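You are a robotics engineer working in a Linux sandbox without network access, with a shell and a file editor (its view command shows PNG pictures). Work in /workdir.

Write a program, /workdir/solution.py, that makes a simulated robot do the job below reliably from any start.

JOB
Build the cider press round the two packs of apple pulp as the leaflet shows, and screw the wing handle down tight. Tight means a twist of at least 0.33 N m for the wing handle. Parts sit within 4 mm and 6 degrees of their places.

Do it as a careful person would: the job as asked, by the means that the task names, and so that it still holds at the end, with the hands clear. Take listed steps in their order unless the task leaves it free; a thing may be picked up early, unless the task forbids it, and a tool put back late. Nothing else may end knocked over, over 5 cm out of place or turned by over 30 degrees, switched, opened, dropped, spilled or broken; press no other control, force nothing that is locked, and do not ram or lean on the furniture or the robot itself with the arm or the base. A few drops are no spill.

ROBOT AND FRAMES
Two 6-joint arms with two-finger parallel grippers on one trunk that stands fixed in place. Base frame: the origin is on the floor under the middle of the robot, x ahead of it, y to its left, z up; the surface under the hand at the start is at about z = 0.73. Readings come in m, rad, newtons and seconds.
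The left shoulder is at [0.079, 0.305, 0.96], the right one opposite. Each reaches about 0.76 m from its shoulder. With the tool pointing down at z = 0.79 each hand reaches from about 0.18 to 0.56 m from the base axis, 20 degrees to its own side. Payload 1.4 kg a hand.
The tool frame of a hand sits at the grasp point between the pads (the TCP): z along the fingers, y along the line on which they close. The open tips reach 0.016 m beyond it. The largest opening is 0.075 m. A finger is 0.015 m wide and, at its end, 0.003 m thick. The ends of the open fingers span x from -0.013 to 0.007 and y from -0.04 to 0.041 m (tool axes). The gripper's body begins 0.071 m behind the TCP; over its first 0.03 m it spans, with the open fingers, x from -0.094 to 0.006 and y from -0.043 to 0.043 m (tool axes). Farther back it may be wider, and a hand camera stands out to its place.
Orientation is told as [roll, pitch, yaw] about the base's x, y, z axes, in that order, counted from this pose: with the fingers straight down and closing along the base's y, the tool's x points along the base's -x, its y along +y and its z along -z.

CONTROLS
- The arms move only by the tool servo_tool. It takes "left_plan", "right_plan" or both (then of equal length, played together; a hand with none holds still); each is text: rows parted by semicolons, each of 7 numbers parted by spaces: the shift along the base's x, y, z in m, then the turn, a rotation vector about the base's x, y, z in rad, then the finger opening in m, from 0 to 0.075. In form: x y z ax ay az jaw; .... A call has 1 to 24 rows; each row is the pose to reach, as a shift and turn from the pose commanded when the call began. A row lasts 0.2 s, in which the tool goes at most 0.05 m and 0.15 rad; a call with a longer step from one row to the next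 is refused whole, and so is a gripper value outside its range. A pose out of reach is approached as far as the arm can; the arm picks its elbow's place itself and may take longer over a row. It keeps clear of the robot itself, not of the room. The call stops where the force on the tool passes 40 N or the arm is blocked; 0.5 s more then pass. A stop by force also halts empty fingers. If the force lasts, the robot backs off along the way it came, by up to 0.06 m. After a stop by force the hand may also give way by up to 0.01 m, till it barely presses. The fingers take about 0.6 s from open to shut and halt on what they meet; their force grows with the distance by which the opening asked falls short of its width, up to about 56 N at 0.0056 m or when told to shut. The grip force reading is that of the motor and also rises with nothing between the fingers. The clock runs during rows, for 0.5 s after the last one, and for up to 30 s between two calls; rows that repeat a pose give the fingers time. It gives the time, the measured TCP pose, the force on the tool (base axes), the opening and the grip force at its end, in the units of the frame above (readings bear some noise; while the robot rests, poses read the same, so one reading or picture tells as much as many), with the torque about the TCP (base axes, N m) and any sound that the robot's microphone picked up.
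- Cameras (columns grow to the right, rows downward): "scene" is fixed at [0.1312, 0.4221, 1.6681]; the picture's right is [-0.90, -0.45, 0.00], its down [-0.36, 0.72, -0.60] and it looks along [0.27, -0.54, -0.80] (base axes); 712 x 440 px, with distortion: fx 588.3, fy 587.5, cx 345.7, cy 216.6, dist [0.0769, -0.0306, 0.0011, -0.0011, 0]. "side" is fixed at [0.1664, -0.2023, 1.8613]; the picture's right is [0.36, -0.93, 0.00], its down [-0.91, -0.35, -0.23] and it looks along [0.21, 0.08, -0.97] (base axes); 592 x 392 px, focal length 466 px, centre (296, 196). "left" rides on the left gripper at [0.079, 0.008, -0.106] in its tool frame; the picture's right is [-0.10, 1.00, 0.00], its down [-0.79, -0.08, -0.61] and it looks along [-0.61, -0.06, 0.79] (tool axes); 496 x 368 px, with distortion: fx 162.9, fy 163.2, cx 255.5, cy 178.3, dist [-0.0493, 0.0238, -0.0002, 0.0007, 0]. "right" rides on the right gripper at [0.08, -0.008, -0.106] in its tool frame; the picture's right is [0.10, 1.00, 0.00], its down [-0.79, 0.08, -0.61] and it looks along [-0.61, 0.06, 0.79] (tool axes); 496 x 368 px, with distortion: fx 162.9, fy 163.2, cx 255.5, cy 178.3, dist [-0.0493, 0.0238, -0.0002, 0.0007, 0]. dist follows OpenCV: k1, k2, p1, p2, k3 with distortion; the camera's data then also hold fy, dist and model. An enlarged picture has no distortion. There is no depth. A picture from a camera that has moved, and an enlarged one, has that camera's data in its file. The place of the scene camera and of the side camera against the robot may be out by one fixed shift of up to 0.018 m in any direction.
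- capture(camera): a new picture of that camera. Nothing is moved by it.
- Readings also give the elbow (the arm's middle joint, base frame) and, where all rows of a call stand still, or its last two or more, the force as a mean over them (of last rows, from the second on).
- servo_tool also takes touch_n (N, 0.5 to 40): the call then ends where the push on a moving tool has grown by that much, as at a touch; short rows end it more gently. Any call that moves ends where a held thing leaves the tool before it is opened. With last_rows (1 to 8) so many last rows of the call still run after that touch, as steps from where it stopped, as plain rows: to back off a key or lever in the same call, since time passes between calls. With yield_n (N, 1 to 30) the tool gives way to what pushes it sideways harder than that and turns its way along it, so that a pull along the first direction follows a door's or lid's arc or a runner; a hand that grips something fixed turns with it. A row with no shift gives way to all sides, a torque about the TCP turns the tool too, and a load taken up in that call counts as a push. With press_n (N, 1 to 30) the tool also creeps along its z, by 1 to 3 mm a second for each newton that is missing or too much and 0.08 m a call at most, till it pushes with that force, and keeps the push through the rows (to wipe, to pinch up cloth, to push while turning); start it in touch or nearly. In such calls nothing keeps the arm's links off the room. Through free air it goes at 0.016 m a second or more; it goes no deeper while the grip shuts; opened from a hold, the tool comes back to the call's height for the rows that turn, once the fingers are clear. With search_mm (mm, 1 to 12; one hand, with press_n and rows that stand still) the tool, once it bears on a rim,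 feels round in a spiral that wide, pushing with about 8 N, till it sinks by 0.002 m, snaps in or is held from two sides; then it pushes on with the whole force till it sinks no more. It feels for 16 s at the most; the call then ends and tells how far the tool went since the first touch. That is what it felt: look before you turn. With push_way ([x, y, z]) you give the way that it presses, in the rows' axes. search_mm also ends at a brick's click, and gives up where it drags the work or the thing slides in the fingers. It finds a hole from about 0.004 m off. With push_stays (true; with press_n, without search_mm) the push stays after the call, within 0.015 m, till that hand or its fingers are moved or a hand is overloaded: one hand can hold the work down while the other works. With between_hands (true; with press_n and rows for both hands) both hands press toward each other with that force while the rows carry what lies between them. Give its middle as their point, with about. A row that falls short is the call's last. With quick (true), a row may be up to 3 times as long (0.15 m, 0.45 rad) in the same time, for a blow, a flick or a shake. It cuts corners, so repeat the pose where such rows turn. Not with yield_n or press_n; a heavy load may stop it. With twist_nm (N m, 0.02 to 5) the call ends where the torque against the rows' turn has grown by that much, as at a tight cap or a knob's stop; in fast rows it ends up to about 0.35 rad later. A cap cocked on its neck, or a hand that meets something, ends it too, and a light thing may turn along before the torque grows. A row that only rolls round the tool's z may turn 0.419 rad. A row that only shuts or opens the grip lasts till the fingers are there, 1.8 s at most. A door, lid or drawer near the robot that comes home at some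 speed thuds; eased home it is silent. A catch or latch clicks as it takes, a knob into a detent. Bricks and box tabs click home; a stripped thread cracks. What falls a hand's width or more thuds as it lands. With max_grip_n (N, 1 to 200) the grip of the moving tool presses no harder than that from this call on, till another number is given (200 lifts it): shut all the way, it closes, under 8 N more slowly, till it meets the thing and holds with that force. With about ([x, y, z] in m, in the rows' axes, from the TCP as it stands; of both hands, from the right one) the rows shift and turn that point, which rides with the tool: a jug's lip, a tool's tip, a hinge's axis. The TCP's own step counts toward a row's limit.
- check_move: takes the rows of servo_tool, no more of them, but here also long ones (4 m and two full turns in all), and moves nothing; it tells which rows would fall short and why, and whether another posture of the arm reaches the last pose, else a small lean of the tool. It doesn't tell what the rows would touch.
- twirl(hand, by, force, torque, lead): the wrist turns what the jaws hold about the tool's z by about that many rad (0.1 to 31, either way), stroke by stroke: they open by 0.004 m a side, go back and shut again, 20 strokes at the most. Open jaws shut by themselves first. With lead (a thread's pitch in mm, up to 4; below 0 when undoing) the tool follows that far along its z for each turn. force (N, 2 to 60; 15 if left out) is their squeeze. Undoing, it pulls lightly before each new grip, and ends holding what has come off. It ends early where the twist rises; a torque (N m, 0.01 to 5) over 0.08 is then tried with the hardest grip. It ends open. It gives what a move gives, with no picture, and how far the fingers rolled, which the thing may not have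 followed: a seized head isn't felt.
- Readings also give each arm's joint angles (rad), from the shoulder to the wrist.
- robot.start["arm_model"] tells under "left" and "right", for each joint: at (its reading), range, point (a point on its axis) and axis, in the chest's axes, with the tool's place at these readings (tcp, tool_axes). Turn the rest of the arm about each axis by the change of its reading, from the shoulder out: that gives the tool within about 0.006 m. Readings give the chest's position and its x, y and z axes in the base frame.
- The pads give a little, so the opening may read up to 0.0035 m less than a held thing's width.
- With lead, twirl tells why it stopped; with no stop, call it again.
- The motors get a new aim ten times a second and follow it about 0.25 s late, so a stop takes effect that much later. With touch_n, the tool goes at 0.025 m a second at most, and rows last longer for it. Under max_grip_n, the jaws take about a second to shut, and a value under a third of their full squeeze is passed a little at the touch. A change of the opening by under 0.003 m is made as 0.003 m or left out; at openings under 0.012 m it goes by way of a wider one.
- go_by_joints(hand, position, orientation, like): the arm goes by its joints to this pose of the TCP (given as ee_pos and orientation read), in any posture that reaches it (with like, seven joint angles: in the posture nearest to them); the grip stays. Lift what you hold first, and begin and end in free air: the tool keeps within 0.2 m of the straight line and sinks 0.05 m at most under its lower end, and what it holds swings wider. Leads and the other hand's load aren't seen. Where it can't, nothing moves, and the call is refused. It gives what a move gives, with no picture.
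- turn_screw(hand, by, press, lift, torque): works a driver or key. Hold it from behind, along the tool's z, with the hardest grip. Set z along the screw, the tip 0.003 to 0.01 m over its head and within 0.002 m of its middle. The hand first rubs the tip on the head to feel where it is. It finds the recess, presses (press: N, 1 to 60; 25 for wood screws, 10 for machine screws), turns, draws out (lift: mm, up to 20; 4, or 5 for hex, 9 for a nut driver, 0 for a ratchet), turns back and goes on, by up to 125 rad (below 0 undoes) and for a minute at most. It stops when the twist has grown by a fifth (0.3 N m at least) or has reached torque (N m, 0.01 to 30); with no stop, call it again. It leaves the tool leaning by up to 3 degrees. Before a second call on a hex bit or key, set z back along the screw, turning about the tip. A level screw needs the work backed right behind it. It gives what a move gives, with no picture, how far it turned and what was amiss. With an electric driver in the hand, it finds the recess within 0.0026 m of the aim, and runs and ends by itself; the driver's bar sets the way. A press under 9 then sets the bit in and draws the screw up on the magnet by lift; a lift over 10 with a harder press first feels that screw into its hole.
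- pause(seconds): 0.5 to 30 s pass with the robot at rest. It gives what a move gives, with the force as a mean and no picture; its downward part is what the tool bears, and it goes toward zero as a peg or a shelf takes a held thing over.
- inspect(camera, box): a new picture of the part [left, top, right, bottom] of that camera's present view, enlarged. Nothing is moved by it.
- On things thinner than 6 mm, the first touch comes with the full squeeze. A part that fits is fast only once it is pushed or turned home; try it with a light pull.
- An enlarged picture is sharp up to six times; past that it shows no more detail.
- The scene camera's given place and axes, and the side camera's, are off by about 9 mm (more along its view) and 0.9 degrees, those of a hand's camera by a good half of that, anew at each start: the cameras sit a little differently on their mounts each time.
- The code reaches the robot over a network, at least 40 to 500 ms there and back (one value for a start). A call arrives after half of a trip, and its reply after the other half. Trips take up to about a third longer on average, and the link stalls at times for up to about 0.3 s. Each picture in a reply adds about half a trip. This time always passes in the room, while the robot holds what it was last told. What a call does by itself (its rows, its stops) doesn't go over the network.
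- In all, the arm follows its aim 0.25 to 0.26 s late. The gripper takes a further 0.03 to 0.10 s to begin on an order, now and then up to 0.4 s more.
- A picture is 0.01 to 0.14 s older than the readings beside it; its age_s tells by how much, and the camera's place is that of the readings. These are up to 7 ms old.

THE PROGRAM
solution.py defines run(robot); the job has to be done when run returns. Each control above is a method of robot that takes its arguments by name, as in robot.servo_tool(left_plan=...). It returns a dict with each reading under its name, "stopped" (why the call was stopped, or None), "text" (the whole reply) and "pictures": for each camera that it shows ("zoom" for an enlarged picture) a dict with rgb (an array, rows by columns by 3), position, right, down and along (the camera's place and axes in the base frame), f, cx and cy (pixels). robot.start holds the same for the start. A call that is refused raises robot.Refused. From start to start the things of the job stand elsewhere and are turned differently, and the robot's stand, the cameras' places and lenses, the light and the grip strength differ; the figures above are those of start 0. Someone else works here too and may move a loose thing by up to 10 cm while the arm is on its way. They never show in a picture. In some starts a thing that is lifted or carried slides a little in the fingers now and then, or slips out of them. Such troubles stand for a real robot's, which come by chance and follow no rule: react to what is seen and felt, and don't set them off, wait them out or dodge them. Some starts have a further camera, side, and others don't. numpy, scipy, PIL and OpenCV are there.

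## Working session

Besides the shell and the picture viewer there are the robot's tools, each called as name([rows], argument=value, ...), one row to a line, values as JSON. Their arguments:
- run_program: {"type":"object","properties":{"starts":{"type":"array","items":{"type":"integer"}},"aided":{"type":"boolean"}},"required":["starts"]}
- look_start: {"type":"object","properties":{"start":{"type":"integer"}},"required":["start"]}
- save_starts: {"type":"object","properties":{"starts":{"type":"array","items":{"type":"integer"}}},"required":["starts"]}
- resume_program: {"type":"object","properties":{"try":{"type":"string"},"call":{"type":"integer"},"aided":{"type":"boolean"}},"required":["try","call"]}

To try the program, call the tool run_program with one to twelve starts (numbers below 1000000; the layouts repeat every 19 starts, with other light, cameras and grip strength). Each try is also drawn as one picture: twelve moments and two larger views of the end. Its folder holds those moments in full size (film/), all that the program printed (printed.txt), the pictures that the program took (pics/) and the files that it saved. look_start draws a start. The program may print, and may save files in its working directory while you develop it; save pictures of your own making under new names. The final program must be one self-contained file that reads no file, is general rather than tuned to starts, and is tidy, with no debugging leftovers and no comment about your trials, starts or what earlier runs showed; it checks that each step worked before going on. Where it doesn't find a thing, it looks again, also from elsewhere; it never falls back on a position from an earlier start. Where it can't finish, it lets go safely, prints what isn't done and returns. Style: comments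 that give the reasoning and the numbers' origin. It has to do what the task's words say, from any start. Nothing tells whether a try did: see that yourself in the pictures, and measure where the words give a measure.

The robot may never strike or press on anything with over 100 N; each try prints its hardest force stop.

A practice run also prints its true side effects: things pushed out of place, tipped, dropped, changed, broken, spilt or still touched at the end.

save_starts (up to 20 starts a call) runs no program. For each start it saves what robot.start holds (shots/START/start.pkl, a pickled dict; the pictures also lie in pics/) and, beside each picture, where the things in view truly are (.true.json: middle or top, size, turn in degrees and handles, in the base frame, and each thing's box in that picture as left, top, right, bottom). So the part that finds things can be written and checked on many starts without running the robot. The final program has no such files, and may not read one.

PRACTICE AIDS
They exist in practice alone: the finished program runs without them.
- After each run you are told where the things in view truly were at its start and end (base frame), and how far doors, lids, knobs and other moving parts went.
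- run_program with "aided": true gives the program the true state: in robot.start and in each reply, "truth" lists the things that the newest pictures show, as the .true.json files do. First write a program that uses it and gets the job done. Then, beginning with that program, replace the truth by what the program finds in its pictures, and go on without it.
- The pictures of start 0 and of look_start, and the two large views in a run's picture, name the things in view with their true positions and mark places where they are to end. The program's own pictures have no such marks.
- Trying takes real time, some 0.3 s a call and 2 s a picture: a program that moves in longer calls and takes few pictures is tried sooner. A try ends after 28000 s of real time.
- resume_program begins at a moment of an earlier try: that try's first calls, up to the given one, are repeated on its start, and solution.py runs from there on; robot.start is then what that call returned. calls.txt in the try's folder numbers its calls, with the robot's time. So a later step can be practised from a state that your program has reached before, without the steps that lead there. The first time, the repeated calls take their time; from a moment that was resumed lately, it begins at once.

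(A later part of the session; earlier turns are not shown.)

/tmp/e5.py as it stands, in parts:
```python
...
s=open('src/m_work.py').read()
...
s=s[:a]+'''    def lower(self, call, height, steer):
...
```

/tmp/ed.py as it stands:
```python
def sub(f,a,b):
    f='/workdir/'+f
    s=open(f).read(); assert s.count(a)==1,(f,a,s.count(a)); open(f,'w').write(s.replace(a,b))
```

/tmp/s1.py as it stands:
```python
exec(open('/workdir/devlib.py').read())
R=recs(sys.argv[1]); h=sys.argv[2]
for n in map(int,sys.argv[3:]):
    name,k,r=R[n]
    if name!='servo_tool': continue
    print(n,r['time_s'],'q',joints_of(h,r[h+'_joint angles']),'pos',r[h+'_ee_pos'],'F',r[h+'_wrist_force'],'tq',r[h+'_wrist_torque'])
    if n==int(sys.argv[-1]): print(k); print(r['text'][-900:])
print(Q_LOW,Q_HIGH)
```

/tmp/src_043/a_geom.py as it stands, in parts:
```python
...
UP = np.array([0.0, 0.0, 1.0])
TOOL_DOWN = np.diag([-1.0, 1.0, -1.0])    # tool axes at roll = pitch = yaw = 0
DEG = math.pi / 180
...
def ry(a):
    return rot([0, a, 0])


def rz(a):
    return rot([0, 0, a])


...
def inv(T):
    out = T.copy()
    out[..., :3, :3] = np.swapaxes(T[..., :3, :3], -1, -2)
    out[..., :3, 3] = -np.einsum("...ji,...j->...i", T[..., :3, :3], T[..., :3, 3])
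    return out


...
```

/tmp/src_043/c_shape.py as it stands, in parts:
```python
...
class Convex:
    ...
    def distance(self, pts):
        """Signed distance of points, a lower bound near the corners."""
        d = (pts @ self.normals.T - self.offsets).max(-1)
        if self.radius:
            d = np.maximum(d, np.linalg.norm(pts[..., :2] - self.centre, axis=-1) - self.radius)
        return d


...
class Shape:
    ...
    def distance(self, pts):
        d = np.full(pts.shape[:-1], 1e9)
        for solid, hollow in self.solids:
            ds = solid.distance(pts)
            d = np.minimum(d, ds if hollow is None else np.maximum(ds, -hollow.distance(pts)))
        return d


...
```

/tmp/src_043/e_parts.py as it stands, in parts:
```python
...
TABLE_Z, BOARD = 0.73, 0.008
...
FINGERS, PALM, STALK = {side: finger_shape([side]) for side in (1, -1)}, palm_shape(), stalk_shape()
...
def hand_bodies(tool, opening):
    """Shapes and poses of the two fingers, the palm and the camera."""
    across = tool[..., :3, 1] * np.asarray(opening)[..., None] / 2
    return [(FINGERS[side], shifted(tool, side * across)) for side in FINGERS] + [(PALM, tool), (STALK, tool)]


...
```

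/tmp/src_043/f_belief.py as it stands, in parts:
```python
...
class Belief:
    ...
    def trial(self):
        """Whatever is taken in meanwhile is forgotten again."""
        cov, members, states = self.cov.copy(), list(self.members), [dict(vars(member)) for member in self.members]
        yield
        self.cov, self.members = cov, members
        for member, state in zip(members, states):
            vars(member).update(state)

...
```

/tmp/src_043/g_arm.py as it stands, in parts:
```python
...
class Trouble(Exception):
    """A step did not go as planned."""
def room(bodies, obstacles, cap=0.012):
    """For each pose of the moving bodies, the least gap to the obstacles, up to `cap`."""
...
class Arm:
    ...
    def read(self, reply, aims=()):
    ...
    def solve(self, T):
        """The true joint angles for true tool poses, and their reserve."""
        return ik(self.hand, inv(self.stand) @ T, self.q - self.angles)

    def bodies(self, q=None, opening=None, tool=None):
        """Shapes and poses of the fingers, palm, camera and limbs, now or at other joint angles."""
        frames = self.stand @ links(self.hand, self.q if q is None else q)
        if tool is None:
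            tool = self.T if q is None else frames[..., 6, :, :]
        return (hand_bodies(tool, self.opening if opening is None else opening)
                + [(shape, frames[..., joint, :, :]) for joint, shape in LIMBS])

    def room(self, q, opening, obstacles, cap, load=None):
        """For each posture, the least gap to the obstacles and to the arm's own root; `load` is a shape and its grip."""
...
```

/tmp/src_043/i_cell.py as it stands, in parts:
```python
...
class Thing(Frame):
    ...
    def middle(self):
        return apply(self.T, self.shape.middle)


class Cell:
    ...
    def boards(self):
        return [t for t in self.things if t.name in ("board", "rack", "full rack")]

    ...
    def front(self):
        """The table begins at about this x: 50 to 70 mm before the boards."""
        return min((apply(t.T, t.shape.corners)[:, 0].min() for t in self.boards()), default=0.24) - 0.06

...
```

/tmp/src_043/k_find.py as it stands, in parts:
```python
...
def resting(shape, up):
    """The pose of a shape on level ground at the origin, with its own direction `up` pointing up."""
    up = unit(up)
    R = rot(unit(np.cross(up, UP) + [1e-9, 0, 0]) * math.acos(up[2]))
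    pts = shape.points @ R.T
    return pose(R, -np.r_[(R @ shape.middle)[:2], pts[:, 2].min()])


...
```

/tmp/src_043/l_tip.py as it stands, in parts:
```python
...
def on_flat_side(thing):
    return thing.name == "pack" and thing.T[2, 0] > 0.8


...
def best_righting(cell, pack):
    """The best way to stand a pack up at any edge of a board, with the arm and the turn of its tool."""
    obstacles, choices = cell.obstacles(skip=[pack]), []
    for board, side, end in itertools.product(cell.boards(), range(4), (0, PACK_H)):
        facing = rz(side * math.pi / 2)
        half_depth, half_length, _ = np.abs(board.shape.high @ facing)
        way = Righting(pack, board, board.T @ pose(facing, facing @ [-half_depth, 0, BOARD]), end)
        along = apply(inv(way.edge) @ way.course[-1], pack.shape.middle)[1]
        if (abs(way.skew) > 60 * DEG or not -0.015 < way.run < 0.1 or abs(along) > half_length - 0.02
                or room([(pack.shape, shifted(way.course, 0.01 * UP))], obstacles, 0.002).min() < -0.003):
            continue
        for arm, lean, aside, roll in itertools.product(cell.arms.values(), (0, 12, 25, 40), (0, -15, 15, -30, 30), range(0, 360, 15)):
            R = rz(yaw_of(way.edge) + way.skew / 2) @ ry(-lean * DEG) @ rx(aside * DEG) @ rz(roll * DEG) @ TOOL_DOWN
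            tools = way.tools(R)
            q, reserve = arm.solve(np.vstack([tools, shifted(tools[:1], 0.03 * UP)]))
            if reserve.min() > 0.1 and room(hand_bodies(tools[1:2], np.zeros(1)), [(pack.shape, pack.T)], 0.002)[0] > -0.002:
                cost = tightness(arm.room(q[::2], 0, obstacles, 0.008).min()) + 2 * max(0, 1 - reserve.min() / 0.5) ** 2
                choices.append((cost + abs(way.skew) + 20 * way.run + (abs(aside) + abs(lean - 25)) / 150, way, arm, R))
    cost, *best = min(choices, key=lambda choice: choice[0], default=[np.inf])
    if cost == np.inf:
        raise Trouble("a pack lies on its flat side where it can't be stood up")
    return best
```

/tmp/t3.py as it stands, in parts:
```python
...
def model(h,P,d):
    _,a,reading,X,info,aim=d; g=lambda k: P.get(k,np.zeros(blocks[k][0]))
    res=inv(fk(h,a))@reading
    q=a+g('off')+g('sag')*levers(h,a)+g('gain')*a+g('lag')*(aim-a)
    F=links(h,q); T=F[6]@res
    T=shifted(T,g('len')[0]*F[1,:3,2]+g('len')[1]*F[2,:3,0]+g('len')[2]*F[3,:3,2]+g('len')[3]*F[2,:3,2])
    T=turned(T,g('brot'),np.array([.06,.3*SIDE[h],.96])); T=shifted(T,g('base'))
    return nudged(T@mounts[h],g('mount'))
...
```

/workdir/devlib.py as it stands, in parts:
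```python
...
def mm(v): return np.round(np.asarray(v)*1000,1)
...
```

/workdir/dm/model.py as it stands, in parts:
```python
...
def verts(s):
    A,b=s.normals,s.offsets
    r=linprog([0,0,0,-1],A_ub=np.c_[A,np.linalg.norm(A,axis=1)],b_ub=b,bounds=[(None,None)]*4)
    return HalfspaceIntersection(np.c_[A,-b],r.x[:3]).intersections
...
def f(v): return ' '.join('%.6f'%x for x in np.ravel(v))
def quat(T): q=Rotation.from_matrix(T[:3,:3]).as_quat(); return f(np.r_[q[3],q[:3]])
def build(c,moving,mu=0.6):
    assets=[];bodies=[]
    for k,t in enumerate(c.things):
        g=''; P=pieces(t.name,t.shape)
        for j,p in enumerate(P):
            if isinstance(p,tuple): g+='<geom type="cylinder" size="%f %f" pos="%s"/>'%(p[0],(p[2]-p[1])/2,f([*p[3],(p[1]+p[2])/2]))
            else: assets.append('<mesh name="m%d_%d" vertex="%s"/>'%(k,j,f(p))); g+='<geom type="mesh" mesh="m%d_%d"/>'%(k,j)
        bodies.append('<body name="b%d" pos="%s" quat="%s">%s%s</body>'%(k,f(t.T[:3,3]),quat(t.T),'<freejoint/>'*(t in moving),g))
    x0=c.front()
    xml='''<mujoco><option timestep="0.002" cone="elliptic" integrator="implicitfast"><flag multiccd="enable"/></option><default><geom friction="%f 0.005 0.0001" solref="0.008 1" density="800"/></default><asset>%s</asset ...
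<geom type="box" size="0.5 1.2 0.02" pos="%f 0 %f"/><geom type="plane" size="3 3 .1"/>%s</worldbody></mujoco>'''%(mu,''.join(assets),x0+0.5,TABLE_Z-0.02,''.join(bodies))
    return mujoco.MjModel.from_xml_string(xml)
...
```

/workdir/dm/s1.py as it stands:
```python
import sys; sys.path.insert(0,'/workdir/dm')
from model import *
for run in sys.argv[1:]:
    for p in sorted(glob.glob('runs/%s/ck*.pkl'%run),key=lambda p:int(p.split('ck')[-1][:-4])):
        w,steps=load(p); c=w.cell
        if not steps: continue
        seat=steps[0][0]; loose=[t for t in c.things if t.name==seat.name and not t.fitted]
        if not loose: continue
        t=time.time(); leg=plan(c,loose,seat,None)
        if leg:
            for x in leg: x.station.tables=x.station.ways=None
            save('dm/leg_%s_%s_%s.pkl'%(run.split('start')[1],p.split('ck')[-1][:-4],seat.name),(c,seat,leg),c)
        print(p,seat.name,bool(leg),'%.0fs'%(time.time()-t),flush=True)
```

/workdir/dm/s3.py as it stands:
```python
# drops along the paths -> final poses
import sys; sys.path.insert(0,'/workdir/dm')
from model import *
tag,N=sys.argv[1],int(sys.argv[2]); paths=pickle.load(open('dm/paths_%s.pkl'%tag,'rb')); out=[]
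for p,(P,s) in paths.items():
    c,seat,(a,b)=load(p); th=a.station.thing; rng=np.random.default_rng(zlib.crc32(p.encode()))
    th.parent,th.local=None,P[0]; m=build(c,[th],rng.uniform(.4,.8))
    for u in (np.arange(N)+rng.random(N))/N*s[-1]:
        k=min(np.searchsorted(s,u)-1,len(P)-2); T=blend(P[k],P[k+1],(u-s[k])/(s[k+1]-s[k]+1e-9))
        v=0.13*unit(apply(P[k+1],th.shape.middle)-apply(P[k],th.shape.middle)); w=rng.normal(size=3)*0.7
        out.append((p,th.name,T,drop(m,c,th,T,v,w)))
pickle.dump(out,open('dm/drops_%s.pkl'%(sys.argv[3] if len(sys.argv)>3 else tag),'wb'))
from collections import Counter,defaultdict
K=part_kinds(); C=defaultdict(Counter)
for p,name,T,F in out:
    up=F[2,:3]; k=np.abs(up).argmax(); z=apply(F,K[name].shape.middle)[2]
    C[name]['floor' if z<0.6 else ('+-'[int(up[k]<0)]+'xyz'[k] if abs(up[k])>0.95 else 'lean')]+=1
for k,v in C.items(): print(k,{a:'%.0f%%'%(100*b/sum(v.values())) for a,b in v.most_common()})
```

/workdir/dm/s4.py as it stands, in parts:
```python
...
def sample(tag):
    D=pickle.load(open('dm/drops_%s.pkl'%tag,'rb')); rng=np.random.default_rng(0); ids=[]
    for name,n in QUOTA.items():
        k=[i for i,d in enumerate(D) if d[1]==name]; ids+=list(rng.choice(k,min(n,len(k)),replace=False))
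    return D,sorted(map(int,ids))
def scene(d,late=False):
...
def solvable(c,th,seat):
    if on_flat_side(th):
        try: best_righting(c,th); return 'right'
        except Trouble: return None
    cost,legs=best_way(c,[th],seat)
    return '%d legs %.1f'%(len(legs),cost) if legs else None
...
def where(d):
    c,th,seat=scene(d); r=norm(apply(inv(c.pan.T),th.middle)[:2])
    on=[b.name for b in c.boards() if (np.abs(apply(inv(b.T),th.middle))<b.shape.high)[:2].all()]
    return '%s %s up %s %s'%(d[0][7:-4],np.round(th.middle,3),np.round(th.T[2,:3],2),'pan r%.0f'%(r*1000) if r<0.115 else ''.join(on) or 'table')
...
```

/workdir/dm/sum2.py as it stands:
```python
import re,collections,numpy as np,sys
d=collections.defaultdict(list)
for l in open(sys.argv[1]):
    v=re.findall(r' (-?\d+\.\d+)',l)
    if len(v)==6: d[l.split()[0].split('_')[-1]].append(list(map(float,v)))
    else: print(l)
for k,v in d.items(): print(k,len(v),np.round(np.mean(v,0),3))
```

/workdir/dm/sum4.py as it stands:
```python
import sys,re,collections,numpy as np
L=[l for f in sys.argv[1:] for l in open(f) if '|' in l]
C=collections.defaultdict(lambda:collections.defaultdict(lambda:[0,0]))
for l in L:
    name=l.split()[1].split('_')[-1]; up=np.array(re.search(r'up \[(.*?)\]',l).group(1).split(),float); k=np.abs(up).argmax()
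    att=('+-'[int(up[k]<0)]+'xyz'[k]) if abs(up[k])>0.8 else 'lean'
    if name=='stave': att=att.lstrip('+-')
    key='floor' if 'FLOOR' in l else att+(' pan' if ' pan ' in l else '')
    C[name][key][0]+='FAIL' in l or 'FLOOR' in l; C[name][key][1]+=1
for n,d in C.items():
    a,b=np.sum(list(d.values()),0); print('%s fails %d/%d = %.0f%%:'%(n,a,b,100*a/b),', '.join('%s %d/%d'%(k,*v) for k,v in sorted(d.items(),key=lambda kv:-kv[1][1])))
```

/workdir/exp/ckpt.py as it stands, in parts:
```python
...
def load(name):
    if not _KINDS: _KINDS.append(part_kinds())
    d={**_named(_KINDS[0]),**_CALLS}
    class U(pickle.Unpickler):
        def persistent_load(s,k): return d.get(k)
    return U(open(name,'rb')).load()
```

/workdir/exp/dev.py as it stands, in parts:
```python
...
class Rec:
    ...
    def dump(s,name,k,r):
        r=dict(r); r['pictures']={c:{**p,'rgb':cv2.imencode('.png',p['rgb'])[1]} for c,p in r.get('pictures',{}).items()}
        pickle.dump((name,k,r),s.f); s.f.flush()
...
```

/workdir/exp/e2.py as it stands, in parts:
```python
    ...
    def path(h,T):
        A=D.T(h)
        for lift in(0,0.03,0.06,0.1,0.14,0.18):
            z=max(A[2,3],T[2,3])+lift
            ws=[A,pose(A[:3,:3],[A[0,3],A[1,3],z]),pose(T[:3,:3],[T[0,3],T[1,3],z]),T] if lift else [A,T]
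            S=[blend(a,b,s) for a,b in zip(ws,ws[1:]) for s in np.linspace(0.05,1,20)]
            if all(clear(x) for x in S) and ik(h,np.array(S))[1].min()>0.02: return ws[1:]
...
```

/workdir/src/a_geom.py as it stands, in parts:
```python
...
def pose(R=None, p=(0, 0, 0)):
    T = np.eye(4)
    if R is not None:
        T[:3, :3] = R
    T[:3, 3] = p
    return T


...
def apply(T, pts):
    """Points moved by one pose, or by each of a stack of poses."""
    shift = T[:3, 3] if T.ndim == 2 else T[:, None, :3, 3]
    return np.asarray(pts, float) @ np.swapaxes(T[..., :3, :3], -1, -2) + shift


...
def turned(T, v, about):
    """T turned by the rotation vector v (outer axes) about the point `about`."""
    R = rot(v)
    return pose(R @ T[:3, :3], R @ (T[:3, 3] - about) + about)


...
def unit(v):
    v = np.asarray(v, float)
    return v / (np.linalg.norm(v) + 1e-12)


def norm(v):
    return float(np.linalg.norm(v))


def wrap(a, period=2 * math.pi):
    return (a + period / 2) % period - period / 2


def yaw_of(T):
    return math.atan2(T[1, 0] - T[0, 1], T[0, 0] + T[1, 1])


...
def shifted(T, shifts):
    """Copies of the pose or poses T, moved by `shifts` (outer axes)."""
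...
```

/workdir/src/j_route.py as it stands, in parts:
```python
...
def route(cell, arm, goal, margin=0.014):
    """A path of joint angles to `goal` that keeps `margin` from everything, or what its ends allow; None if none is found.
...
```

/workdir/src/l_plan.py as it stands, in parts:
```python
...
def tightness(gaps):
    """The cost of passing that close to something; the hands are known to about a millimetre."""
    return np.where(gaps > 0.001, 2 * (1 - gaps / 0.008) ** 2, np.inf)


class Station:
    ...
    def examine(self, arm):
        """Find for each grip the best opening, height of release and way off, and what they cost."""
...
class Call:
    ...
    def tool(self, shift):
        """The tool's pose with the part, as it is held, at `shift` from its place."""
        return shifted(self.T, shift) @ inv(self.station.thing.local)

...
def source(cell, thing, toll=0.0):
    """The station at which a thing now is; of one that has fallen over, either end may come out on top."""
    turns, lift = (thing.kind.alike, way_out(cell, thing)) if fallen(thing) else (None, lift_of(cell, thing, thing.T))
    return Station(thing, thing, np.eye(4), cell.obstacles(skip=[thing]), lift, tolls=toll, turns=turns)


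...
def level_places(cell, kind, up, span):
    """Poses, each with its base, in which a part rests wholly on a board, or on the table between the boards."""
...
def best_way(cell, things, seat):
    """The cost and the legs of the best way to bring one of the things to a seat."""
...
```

```bash
cd /workdir && export OMP_NUM_THREADS=1; pgrep -af s1.py; ls dm/leg* | wc -l; (python3 dm/s2.py newa '[7]*' > dm/s2_a.txt 2>&1; python3 dm/s2.py newc '8[0-1]*' > dm/s2_c.txt 2>&1 ) & timeout 575 python3 dm/s2.py newb '8[2-7]*' > dm/s2_b.txt 2>&1; wait; cat dm/s2_[abc].txt > dm/s2_new.txt; python3 dm/sum2.py dm/s2_new.txt; grep pack dm/s2_new.txt | cut -c1-100; ls dm/paths*
```

```text
157
stave 80 [0.48  0.065 0.101 0.06  0.189 1.791]
pack 23 [0.585 0.067 0.113 0.052 0.082 2.9  ]
hoop 9 [0.424 0.146 0.243 0.23  0.236 1.6  ]
plate 18 [0.553 0.105 0.187 0.131 0.137 1.489]
block 9 [0.489 0.095 0.194 0.184 0.21  0.767]
collar 9 [0.626 0.119 0.258 0.23  0.08  0.833]
wing 9 [0.484 0.124 0.244 0.23  0.079 1.067]
76_57_pack len 0.74 mean h 0.094 max h 0.219 end h 0.061 min x-front 0.02  17.4s
76_91_pack len 0.57 mean h 0.037 max h 0.074 end h 0.025 min x-front 0.02  1.3s
77_131_pack len 0.72 mean h 0.109 max h 0.167 end h 0.061 min x-front 0.09  1.3s
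77_56_pack len 0.71 mean h 0.060 max h 0.130 end h 0.025 min x-front 0.08  3.6s
78_58_pack len 0.65 mean h 0.085 max h 0.123 end h 0.061 min x-front 0.10  3.3s
78_94_pack len 0.52 mean h 0.047 max h 0.077 end h 0.061 min x-front 0.11  1.2s
79_54_pack len 0.60 mean h 0.114 max h 0.161 end h 0.060 min x-front 0.10  1.3s
79_91_pack len 0.16 mean h 0.025 max h 0.033 end h 0.032 min x-front 0.07  0.3s
82_54_pack len 0.70 mean h 0.158 max h 0.241 end h 0.061 min x-front 0.09  4.7s
82_89_pack len 0.72 mean h 0.062 max h 0.107 end h 0.061 min x-front 0.09  2.2s
83_56_pack len 0.49 mean h 0.058 max h 0.076 end h 0.061 min x-front 0.10  1.5s
83_90_pack len 0.47 mean h 0.063 max h 0.121 end h 0.025 min x-front 0.03  4.5s
84_59_pack len 0.85 mean h 0.087 max h 0.119 end h 0.061 min x-front 0.12  9.2s
84_98_pack len 0.37 mean h 0.051 max h 0.080 end h 0.061 min x-front 0.11  1.6s
85_56_pack len 0.39 mean h 0.062 max h 0.087 end h 0.061 min x-front 0.11  1.8s
85_96_pack len 1.04 mean h 0.107 max h 0.181 end h 0.061 min x-front 0.06  1.3s
86_58_pack len 0.76 mean h 0.045 max h 0.127 end h 0.061 min x-front 0.10  2.5s
86_92_pack len 0.71 mean h 0.044 max h 0.090 end h 0.061 min x-front 0.10  1.3s
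87_58_pack len 0.64 mean h 0.071 max h 0.126 end h 0.061 min x-front 0.09  1.8s
87_97_pack len 0.58 mean h 0.054 max h 0.083 end h 0.061 min x-front 0.07  1.2s
80_55_pack len 0.35 mean h 0.039 max h 0.070 end h 0.025 min x-front 0.09  0.8s
81_54_pack len 0.38 mean h 0.049 max h 0.076 end h 0.061 min x-front 0.09  2.0s
81_93_pack len 0.33 mean h 0.024 max h 0.033 end h 0.025 min x-front 0.04  0.6s
dm/paths_new.pkl
dm/paths_newa.pkl
dm/paths_newb.pkl
dm/paths_newc.pkl
dm/paths_old.pkl
```

```bash
cd /workdir && export OMP_NUM_THREADS=1; python3 - <<'EOF'
import pickle
d={}
for k in 'abc': d.update(pickle.load(open('dm/paths_new%s.pkl'%k,'rb')))
pickle.dump(d,open('dm/paths_new.pkl','wb'))
EOF
python3 dm/s3.py new 10; (python3 dm/s4.py new 0/2 > dm/r_new0.txt 2>&1 &) ; (python3 dm/s4.py new 1/2 > dm/r_new1.txt 2>&1 &)
sed -n '/^def level_grid/,/^$/p;/^def patch/,/^$/p' src/*.py
```

```text
stave {'lean': '34%', '+x': '21%', '+z': '20%', '-x': '17%', '+y': '3%', '-y': '3%', 'floor': '0%'}
pack {'+z': '41%', '-x': '29%', 'lean': '20%', '+x': '7%', 'floor': '2%', '-z': '0%', '+y': '0%'}
hoop {'+z': '60%', 'lean': '29%', '-z': '11%'}
plate {'+z': '76%', 'lean': '19%', '-x': '2%', '-z': '2%', '+x': '1%', 'floor': '1%'}
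block {'+z': '74%', 'lean': '13%', '-z': '10%', '+y': '2%'}
collar {'+z': '73%', 'lean': '18%', '-z': '6%', '-y': '1%', 'floor': '1%', '+y': '1%'}
wing {'+z': '56%', '-x': '13%', 'lean': '12%', '+x': '10%', '-z': '9%'}
def level_grid(low, high, step):
    """Points [row, column, 2] of a level plane; rows run along x and columns along y."""
    return np.stack(np.meshgrid(*(np.arange(a, b, step) for a, b in zip(low, high)), indexing="ij"), -1)

def patch(middle, half_x, half_y, height):
    """Points all through a box that stands on `middle`."""
    steps = np.linspace(-1, 1, 4)
    return np.array(list(itertools.product(half_x * steps, half_y * steps, (0, height)))) + middle
```

```bash
cd /workdir && cat > src/l_unstick.py <<'EOF'


# ------------------------------------------------ a part that no grip reaches
SHOVE_STEP, SHOVE_STEPS = 0.015, 8
SHOVE_TURNS = np.array([pose(rz(way * DEG) @ ry(-lean * DEG) @ rz(roll * DEG) @ TOOL_DOWN) for lean in (0, 18, 32, 45)
                        for way in range(0, 360, 30 if lean else 360) for roll in range(0, 360, 30)])


def ground_under(cell, pts):
    """The height of the table or board under each of the points."""
    heights = np.full(len(pts), TABLE_Z)
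    for board in cell.boards():
        heights[(np.abs(apply(inv(board.T), pts)) < board.shape.high)[:, :2].all(1)] = board.T[2, 3] + BOARD
    return heights


def prospect(cell, thing, T):
    """What it would cost to begin with a part that lay at the pose T; infinite if no hand could."""
    with cell.belief.trial():
        thing.parent, thing.local = None, T
        if on_flat_side(thing):
            return best_righting(cell, thing)[0]
        station = source(cell, thing)
        for arm in cell.arms.values():
            station.examine(arm)
        return min(station.costs(arm).min() for arm in cell.arms.values())


def apart(kind, poses, T):
    """How far a part's corners are, at each of the poses, from where they are at the pose T."""
    corners = apply(poses, kind.shape.corners)
    return np.min([np.sqrt(((corners - other) ** 2).sum(2).mean(1)) for other in apply(T @ kind.alike, kind.shape.corners)], 0)


def havens(cell, thing, up, obstacles):
    """A few of the nearest poses on level ground, no higher than the part is now, in which it could be taken."""
    poses = np.vstack([poses for _, poses in level_places(cell, thing.kind, up, 360)])
    poses = poses[apply(poses, thing.shape.corners)[..., 2].min(1) < apply(thing.T, thing.shape.points)[:, 2].min() + 0.004]
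    poses = poses[np.argsort(apart(thing.kind, poses, thing.T))][:6000]
    poses, found = poses[room([(thing.shape, shifted(poses, 0.012 * UP))], obstacles, 0.008) >= 0.008], []
    for _ in range(150):
        if len(found) == 6 or not len(poses):
            break
        found += [poses[0]] * (prospect(cell, thing, poses[0]) < 2.5)
        poses = poses[apart(thing.kind, poses, poses[0]) > 0.025]
    return found


def shoves(thing, rng, count=400):
    """Level pushes on a part, drawn at random: where the fingertip bears, its way, and the part's turn after each step."""
    shape, T = thing.shape, thing.T
    pts = rng.uniform(shape.low - 0.004, shape.high + 0.004, (20000, 3))
    normals = np.stack([shape.distance(pts + e) - shape.distance(pts - e) for e in 1e-5 * np.eye(3)], 1) / 2e-5
    spots, inward = pts - shape.distance(pts)[:, None] * normals, -normals @ T[:3, :3].T
    # Near an edge or on a slope the tip would slide off.
    rim = min(0.008, 0.35 * (shape.high - shape.low).min())
    firm = (shape.distance(spots - rim * normals) < 0.0005 - rim) & (np.abs(inward[:, 2]) < 0.6)
    spots, facing = apply(T, spots[firm][:count]), np.angle(inward[firm][:count] @ [1, 1j, 0])
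    ways = np.exp(1j * (facing + rng.uniform(-30, 30, len(spots)) * DEG))
    # With the ground's friction spread evenly under it, a part swings round the tip as a free body would.
    levers, turns = (spots - thing.middle) @ [1, 1j, 0], np.zeros((len(spots), SHOVE_STEPS + 1))
    inertia = 0.5 * (np.abs((apply(T, shape.points) - thing.middle) @ [1, 1j, 0]) ** 2).mean() + np.abs(levers) ** 2
    for k in range(SHOVE_STEPS):
        turns[:, k + 1] = turns[:, k] + SHOVE_STEP * (ways / (levers * np.exp(1j * turns[:, k])) * np.abs(levers) ** 2).imag / inertia
    # Beyond 45 degrees from the face's normal the tip slips, and the rest is unknown.
    turns[np.abs(np.angle(np.exp(1j * (facing[:, None] + turns)) / ways[:, None])) > 45 * DEG] = np.nan
    return spots, np.c_[ways.real, ways.imag, np.zeros(len(ways))], turns


def shove_tools(cell, thing, spot, way, length, obstacles):
    """The best arm for a push and its tool's poses: over the start, at the start, and at the end; None if none can give it."""
    tips = np.array([[x, y, 0.016] for x in (-0.006, 0.005) for y in (-0.003, 0.003)]) @ SHOVE_TURNS[:, :3, :3].transpose(0, 2, 1)
    # The fingertips' lowest corner keeps level with the spot, and their foremost one goes through it.
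    touch = shifted(SHOVE_TURNS, spot - tips.mean(1) - way * np.ptp(tips @ way, axis=1)[:, None] / 2)
    touch[:, 2, 3] = spot[2] - tips[..., 2].min(1)
    tools = shifted(touch[:, None], [0.03 * UP - 0.014 * way, -0.014 * way, length / 2 * way, length * way])
    choices = []
    for arm in cell.arms.values():
        q, reserve = arm.solve(tools)
        costs = 2 * np.maximum(1 - reserve.min(1) / 0.4, 0) ** 2 + 1 + touch[:, 2, 2]
        rows = np.nonzero((reserve.min(1) > 0.1) & (np.ptp(q, axis=1).max(1) < 1))[0]
        if len(rows):
            rows = rows[room(hand_bodies(tools[rows, 1], np.zeros(len(rows))), [(thing.shape, thing.T)], 0.004) > 0.003]
            rows = rows[np.argsort(costs[rows])[:40]]
        if len(rows):
            gaps = arm.room(q[rows].reshape(-1, 6), 0, obstacles, 0.008).reshape(len(rows), -1).min(1)
            choices += [(cost, arm, tools[k][[0, 1, 3]]) for k, cost in zip(rows, costs[rows] + tightness(gaps))]
    cost, *best = min(choices, key=lambda choice: choice[0], default=[np.inf])
    return best if cost < np.inf else None


def best_shove(cell, thing, rng):
    """The push that brings a part nearest to where it could be taken: the arm, its tool's poses, and the part's pose after it."""
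    shape, obstacles, up = thing.shape, cell.obstacles(skip=[thing]), thing.T[2, :3]
    up = np.sign(up) * (np.abs(up) == np.abs(up).max())
    spots, ways, turns = shoves(thing, rng)
    push, step = np.nonzero(np.cumprod(np.isfinite(turns), 1)[:, 1:])
    lengths = (step + 1) * SHOVE_STEP
    poses = np.array([turned(thing.T, a * UP, spot) for a, spot in zip(turns[push, step + 1], spots[push])]).reshape(-1, 4, 4)
    poses = shifted(poses, lengths[:, None] * ways[push])
    # The part must run into nothing, and keep off the table's edge.
    gaps = room([(shape, shifted(np.vstack([poses, thing.T[None]]), 0.003 * UP))], obstacles, 0.002)
    middles, free = apply(poses, shape.middle[None])[:, 0], np.zeros((len(spots), SHOVE_STEPS), bool)
    free[push, step] = (gaps[:-1] > min(gaps[-1], 0) - 0.002) & (middles[:, 0] > min(cell.front() + 0.06, thing.middle[0]))
    # One that leans on something is likely to end up level.
    ends = np.array([pose(rz(yaw_of(T @ inv(resting(shape, up))))) for T in poses]).reshape(-1, 4, 4) @ resting(shape, up)
    ends = shifted(ends, np.c_[middles[:, :2], ground_under(cell, middles)])
    costs = np.min([apart(thing.kind, ends, T) for T in havens(cell, thing, up, obstacles)] or [middles[:, 0]], 0) + 0.1 * lengths
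    costs[np.cumprod(free, 1)[push, step] == 0] = np.inf
    choices = []
    while len(choices) < 12 and costs.min(initial=np.inf) < np.inf:
        k = costs.argmin()
        if hand := shove_tools(cell, thing, spots[push[k]], ways[push[k]], lengths[k], obstacles):
            choices.append((costs[k] + 0.01 * min(prospect(cell, thing, ends[k]), 4), *hand, ends[k]))
        # Much the same pushes needn't be tried.
        alike = (np.linalg.norm(spots - spots[push[k]], axis=1) < 0.01) & (ways @ ways[push[k]] > math.cos(15 * DEG))
        costs[alike[push] & (step >= step[k] - bool(hand))] = np.inf
    if not choices:
        raise Trouble(f"a {thing.name} lies where no hand can get at it")
    return min(choices, key=lambda choice: choice[0])[1:]
EOF
python3 - <<'EOF'
exec(open('/tmp/ed.py').read())
sub('src/l_tip.py','''    """The best way to stand a pack up at any edge of a board, with the arm and the turn of its tool."""''','''    """The cost of the best way to stand a pack up at any edge of a board, that way, the arm, and the turn of its tool."""''')
sub('src/l_tip.py','''    cost, *best = min(choices, key=lambda choice: choice[0], default=[np.inf])
    if cost == np.inf:
        raise Trouble("a pack lies on its flat side where it can't be stood up")
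    return best''','''    return min(choices, key=lambda choice: choice[0], default=[np.inf])''')
EOF
cat > dm/s5.py <<'EOF'
# shove until solvable, in my own model.  s5.py tag ids...
import sys; sys.path.insert(0,'/workdir/dm')
from model import *
import model, s4
def solvable(c,th,seat):
    if on_flat_side(th): return 'right' if best_righting(c,th)[0]<np.inf else None
    if prospect(c,th,th.T)==np.inf: return None
    cost,legs=best_way(c,[th],seat)
    return '%d legs %.1f'%(len(legs),cost) if legs else None
s4.solvable=solvable
def simulate(c,th,tools,rng):
    g='';A=''
    for side in (1,-1):
        for j,(s,_) in enumerate(FINGERS[side].solids):
            A+='<mesh name="f%d_%d" vertex="%s"/>'%(side+1,j,f(verts(s))); g+='<geom type="mesh" mesh="f%d_%d" friction="0.7 .005 .0001" contype="2" conaffinity="2" density="20000"/>'%(side+1,j)
    T0=shifted(tools[0],rng.normal(size=3)*[.0015,.0015,.001]); R=T0[:3,:3]
    J=''.join('<joint type="slide" axis="%s" stiffness="500" damping="60"/>'%f(e) for e in R)
    m=build(c,[th],rng.uniform(.4,.6),A,'<body name="hand" gravcomp="1" pos="%s" quat="%s">%s%s</body>'%(f(T0[:3,3]),quat(T0),J,g))
    d=mujoco.MjData(m); out=tools[2]+(tools[0]-tools[1])
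    def go(a,b,n,guard=False):
        for s in np.linspace(0,1,n):
            m.qpos_spring[7:]=(a+(b-a)*s)[:3,3]-tools[0][:3,3]; mujoco.mj_step(m,d,10)
            if guard and norm(d.qpos[7:]-m.qpos_spring[7:])>0.016: break
        return a+(b-a)*s
    go(tools[0],tools[1],40); e=go(tools[1],tools[2],150,True); b=e.copy(); b[:3,3]-=0.012*unit(tools[2][:3,3]-tools[1][:3,3]); go(e,b,20); go(b,shifted(b,0.08*UP),60); mujoco.mj_step(m,d,500)
    q=d.qpos[3:7]; return pose(Rotation.from_quat(np.r_[q[1:],q[0]]).as_matrix(),d.qpos[:3].copy())
def tell(th,T): return '%s %d %s'%(np.round(apply(T,th.shape.middle),3),wrap(math.atan2(T[1,2],T[0,2]),math.pi)/DEG,np.round(T[2,:3],1))
if __name__=='__main__':
    D,_=s4.sample(sys.argv[1]); V=os.environ.get('V')
    for i in map(int,sys.argv[2:]):
        t0=time.time(); c,th,seat=s4.scene(D[i],True) or s4.scene(D[i]); rng=np.random.default_rng(i); r=None; trace=[th.T]; pushes=[]
        for k in range(7):
            if th.middle[2]<0.6: r='FLOOR'; break
            if (r:=solvable(c,th,seat)) or k==6: break
            try: arm,tools,end=best_shove(c,th,rng)
            except Trouble: r='FAIL stuck'; break
            th.local=simulate(c,th,tools,rng); trace.append(th.T); pushes.append(tools)
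            if V: print('   ',arm.hand,'len',mm(norm((tools[2]-tools[1])[:3,3])),'want',tell(th,end),'got',tell(th,th.T),'%.0fs'%(time.time()-t0),flush=True)
        pickle.dump((trace,pushes),open('dm/trace_%d.pkl'%i,'wb'))
        print(i,s4.where(D[i]),'|',r or 'FAIL','after',k,'%.0fs'%(time.time()-t0),flush=True)
EOF
python3 - <<'EOF'
exec(open('/tmp/ed.py').read())
sub('dm/model.py','def build(c,moving,mu=0.6):\n    assets=[];bodies=[]','def build(c,moving,mu=0.6,A="",B=""):\n    assets=[A];bodies=[]')
sub('dm/model.py',"        bodies.append(","        if t in moving: g=g.replace('<geom','<geom contype=\"3\" conaffinity=\"3\"')\n        bodies.append(")
sub('dm/model.py',"''.join(bodies))","''.join(bodies)+B)")
sub('dm/s4.py',"""        try: best_righting(c,th); return 'right'
        except Trouble: return None""","""        return 'right' if best_righting(c,th)[0]<np.inf else None""")
EOF
cat dm/r_new?.txt | grep FAIL | cut -c1-110; wc -l dm/r_new?.txt
```

```text
5 76_166_stave [ 0.598 -0.137  0.773] up [0.74 0.19 0.64] table | FAIL 8s
3 76_166_stave [ 0.596 -0.11   0.763] up [0.86 0.05 0.51] table | FAIL 9s
  6 dm/r_new0.txt
  4 dm/r_new1.txt
 10 total
```

```bash
cd /workdir && export OMP_NUM_THREADS=1; V=1 timeout 570 python3 dm/s5.py new 3 5; wc -l dm/r_new?.txt
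```

```text
   9 dm/r_new0.txt
   8 dm/r_new1.txt
  17 totalTraceback (most recent call last):
  File "/workdir/dm/s5.py", line 35, in <module>
    try: arm,tools,end=best_shove(c,th,rng)
                       ~~~~~~~~~~^^^^^^^^^^
  File "/workdir/src/l_unstick.py", line 108, in best_shove
    costs = np.min([apart(thing.kind, ends, T) for T in havens(cell, thing, up, obstacles)] or [middles[:, 0]], 0) + 0.1 * lengths
                                                        ~~~~~~^^^^^^^^^^^^^^^^^^^^^^^^^^^^
  File "/workdir/src/l_unstick.py", line 44, in havens
    found += [poses[0]] * (prospect(cell, thing, poses[0]) < 2.5)
             ~~~~~~~~~~~^~~~~~~~~~~~~~~~~~~~~~~~~~~~~~~~~~~~~~~~~
TypeError: can't multiply sequence by non-int of type 'numpy.bool'
```

```bash
cd /workdir && export OMP_NUM_THREADS=1; python3 - <<'EOF'
exec(open('/tmp/ed.py').read())
sub('src/l_unstick.py','''        found += [poses[0]] * (prospect(cell, thing, poses[0]) < 2.5)
''','''        if prospect(cell, thing, poses[0]) < 2.5:
            found.append(poses[0])
''')
EOF
V=1 timeout 570 python3 dm/s5.py new 3 5; wc -l dm/r_new?.txt
```

```text
    right len 74.0 want [ 0.575 -0.089  0.736] 25 [1. 0. 0.] got [ 0.565 -0.09   0.76 ] 32 [ 0.9 -0.4  0.3] 14s
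3 76_166_stave [ 0.596 -0.11   0.763] up [0.86 0.05 0.51] table | 2 legs 6.7 after 1 27s
    right len 89.0 want [ 0.636 -0.126  0.736] -48 [1. 0. 0.] got [ 0.603 -0.135  0.771] 75 [0.8 0.2 0.6] 23s
    right len 59.0 want [ 0.634 -0.137  0.736] -72 [1. 0. 0.] got [ 0.618 -0.129  0.764] 87 [0.9 0.3 0.4] 49s
    right len 59.0 want [ 0.605 -0.121  0.736] -58 [1. 0. 0.] got [ 0.617 -0.128  0.736] -45 [ 1. -0. -0.] 70s
5 76_166_stave [ 0.598 -0.137  0.773] up [0.74 0.19 0.64] table | 2 legs 5.7 after 3 82s
  13 dm/r_new0.txt
  14 dm/r_new1.txt
  27 total
```

```bash
cd /workdir && export OMP_NUM_THREADS=1; sleep 575; wc -l dm/r_new?.txt
```

```text
   73 dm/r_new0.txt
   85 dm/r_new1.txt
  158 total
```

```bash
cd /workdir && sleep 575; wc -l dm/r_new?.txt
```

```text
  187 dm/r_new0.txt
  190 dm/r_new1.txt
  377 total
```

```bash
cd /workdir && sleep 500; wc -l dm/r_new?.txt; python3 dm/sum4.py dm/r_new?.txt
```

```text
  225 dm/r_new0.txt
  225 dm/r_new1.txt
  450 total
stave fails 34/150 = 23%: x 22/79, z 0/28, lean 6/12, z pan 1/12, y 1/7, x pan 2/6, lean pan 0/2, y pan 0/2, floor 2/2
pack fails 46/130 = 35%: -x 29/46, +z 1/36, +z pan 0/22, +x 10/11, lean 2/9, floor 2/2, +x pan 2/2, -x pan 0/2
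hoop fails 8/36 = 22%: +z 0/19, -z 8/8, +z pan 0/5, lean 0/2, -y pan 0/2
plate fails 10/50 = 20%: +z 1/35, +z pan 0/5, -x 4/4, lean 2/2, lean pan 1/1, +x 1/1, -z 1/1, -y 0/1
block fails 8/24 = 33%: +z 2/16, -z 1/3, +z pan 2/2, lean pan 2/2, +y pan 1/1
collar fails 2/24 = 8%: +z 1/20, lean pan 0/1, -z pan 1/1, +z pan 0/1, -z 0/1
wing fails 6/36 = 17%: +z 1/18, -x 0/7, -z 4/4, +z pan 1/4, +x 0/3
```

```bash
cd /workdir && ls && wc -l src/*.py && cat mk.sh && ls dm exp && ls /tmp/src_043 | head -30
```

```text
__pycache__
count.txt
devlib.py
dm
drops
exp
fake.py
lg
mk.sh
mont.py
pics
replay.py
resume.txt
runs
scenes
shots
solution.py
src
start0
tr.py
   122 src/a_geom.py
    80 src/b_kin.py
   207 src/c_shape.py
    88 src/d_view.py
   247 src/e_parts.py
   111 src/f_belief.py
   224 src/g_arm.py
   141 src/h_sight.py
   213 src/i_cell.py
   186 src/j_route.py
   316 src/k_find.py
   204 src/k_hunt.py
   333 src/l_plan.py
    86 src/l_tip.py
   121 src/l_unstick.py
   310 src/m_work.py
   162 src/n_wing.py
    34 src/z_job.py
  3185 total
#!/bin/bash
# mk.sh exp/eX.py : development build ; mk.sh final : the real thing
cd /workdir
if [ "$1" = final ]; then cat src/*.py > solution.py; else cat src/*.py exp/dev.py exp/wbase.py "$@" > solution.py; fi
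python3 -m py_compile solution.py
dm:
drops_new.pkl
drops_old.pkl
drops_tmp.pkl
leg_76_166_stave.pkl
leg_76_202_stave.pkl
leg_76_237_stave.pkl
leg_76_272_stave.pkl
leg_76_310_stave.pkl
leg_76_345_stave.pkl
leg_76_379_stave.pkl
leg_76_418_stave.pkl
leg_76_57_pack.pkl
leg_76_91_pack.pkl
leg_77_131_pack.pkl
leg_77_165_stave.pkl
leg_77_205_stave.pkl
leg_77_237_stave.pkl
leg_77_269_stave.pkl
leg_77_297_stave.pkl
leg_77_327_stave.pkl
leg_77_355_stave.pkl
leg_77_392_stave.pkl
leg_77_429_hoop.pkl
leg_77_458_plate.pkl
leg_77_490_plate.pkl
leg_77_551_block.pkl
leg_77_56_pack.pkl
leg_77_580_collar.pkl
leg_77_614_wing.pkl
leg_78_58_pack.pkl
leg_78_94_pack.pkl
leg_79_159_stave.pkl
leg_79_196_stave.pkl
leg_79_235_stave.pkl
leg_79_267_stave.pkl
leg_79_298_stave.pkl
leg_79_327_stave.pkl
leg_79_358_stave.pkl
leg_79_389_stave.pkl
leg_79_419_hoop.pkl
leg_79_450_plate.pkl
leg_79_485_plate.pkl
leg_79_515_block.pkl
leg_79_546_collar.pkl
leg_79_54_pack.pkl
leg_79_573_wing.pkl
leg_79_91_pack.pkl
leg_80_274_stave.pkl
leg_80_311_stave.pkl
leg_80_345_stave.pkl
leg_80_420_stave.pkl
leg_80_455_stave.pkl
leg_80_491_stave.pkl
leg_80_55_pack.pkl
leg_80_562_stave.pkl
leg_80_599_stave.pkl
leg_80_631_hoop.pkl
leg_80_693_plate.pkl
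leg_80_727_plate.pkl
leg_80_787_block.pkl
leg_80_823_collar.pkl
leg_80_856_wing.pkl
leg_81_154_stave.pkl
leg_81_193_stave.pkl
leg_81_224_stave.pkl
leg_81_263_stave.pkl
leg_81_297_stave.pkl
leg_81_333_stave.pkl
leg_81_364_stave.pkl
leg_81_402_stave.pkl
leg_81_438_hoop.pkl
leg_81_469_plate.pkl
leg_81_502_plate.pkl
leg_81_536_block.pkl
leg_81_54_pack.pkl
leg_81_565_collar.pkl
leg_81_592_wing.pkl
leg_81_93_pack.pkl
leg_82_54_pack.pkl
leg_82_89_pack.pkl
leg_83_159_stave.pkl
leg_83_194_stave.pkl
leg_83_230_stave.pkl
leg_83_267_stave.pkl
leg_83_297_stave.pkl
leg_83_330_stave.pkl
leg_83_366_stave.pkl
leg_83_398_stave.pkl
leg_83_425_hoop.pkl
leg_83_458_plate.pkl
leg_83_492_plate.pkl
leg_83_558_block.pkl
leg_83_56_pack.pkl
leg_83_622_collar.pkl
leg_83_651_wing.pkl
leg_83_90_pack.pkl
leg_84_133_stave.pkl
leg_84_172_stave.pkl
leg_84_209_stave.pkl
leg_84_247_stave.pkl
leg_84_287_stave.pkl
leg_84_370_stave.pkl
leg_84_406_stave.pkl
leg_84_434_stave.pkl
leg_84_467_hoop.pkl
leg_84_526_plate.pkl
leg_84_556_plate.pkl
leg_84_589_block.pkl
leg_84_59_pack.pkl
leg_84_622_collar.pkl
leg_84_651_wing.pkl
leg_84_98_pack.pkl
leg_85_131_stave.pkl
leg_85_168_stave.pkl
leg_85_198_stave.pkl
leg_85_227_stave.pkl
leg_85_258_stave.pkl
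leg_85_296_stave.pkl
leg_85_326_stave.pkl
leg_85_355_stave.pkl
leg_85_389_hoop.pkl
leg_85_419_plate.pkl
leg_85_541_plate.pkl
leg_85_56_pack.pkl
leg_85_642_block.pkl
leg_85_713_collar.pkl
leg_85_747_wing.pkl
leg_85_96_pack.pkl
leg_86_136_stave.pkl
leg_86_170_stave.pkl
leg_86_206_stave.pkl
leg_86_238_stave.pkl
leg_86_279_stave.pkl
leg_86_318_stave.pkl
leg_86_348_stave.pkl
leg_86_388_stave.pkl
leg_86_426_hoop.pkl
leg_86_460_plate.pkl
leg_86_58_pack.pkl
leg_86_599_plate.pkl
leg_86_630_block.pkl
leg_86_657_collar.pkl
leg_86_691_wing.pkl
leg_86_92_pack.pkl
leg_87_131_stave.pkl
leg_87_167_stave.pkl
leg_87_196_stave.pkl
leg_87_228_stave.pkl
leg_87_262_stave.pkl
leg_87_297_stave.pkl
leg_87_360_stave.pkl
leg_87_428_stave.pkl
leg_87_464_hoop.pkl
leg_87_538_plate.pkl
leg_87_567_plate.pkl
leg_87_58_pack.pkl
leg_87_628_block.pkl
leg_87_661_collar.pkl
leg_87_691_wing.pkl
leg_87_97_pack.pkl
model.py
paths_new.pkl
paths_newa.pkl
paths_newb.pkl
paths_newc.pkl
paths_old.pkl
r_new0.txt
r_new1.txt
r_old0.txt
r_old1.txt
s1.py
s1a.txt
s1b.txt
s2.py
s2_a.txt
s2_b.txt
s2_c.txt
s2_new.txt
s2_old.txt
s3.py
s4.py
s5.py
sum2.py
sum4.py
top.py
trace_3.pkl
trace_5.pkl

exp:
base.py
ckpt.py
dev.py
e1.py
e2.py
e3.py
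e4.py
e5.py
e6.py
e7.py
e8.py
e9.py
t1.py
t10.py
t2.py
t3.py
t4.py
t9.py
w1.py
w2.py
w3.py
wbase.py
a_geom.py
b_kin.py
c_shape.py
d_view.py
e_parts.py
f_belief.py
g_arm.py
h_sight.py
i_cell.py
j_route.py
k_find.py
k_hunt.py
l_plan.py
l_tip.py
m_work.py
n_wing.py
z_job.py
```

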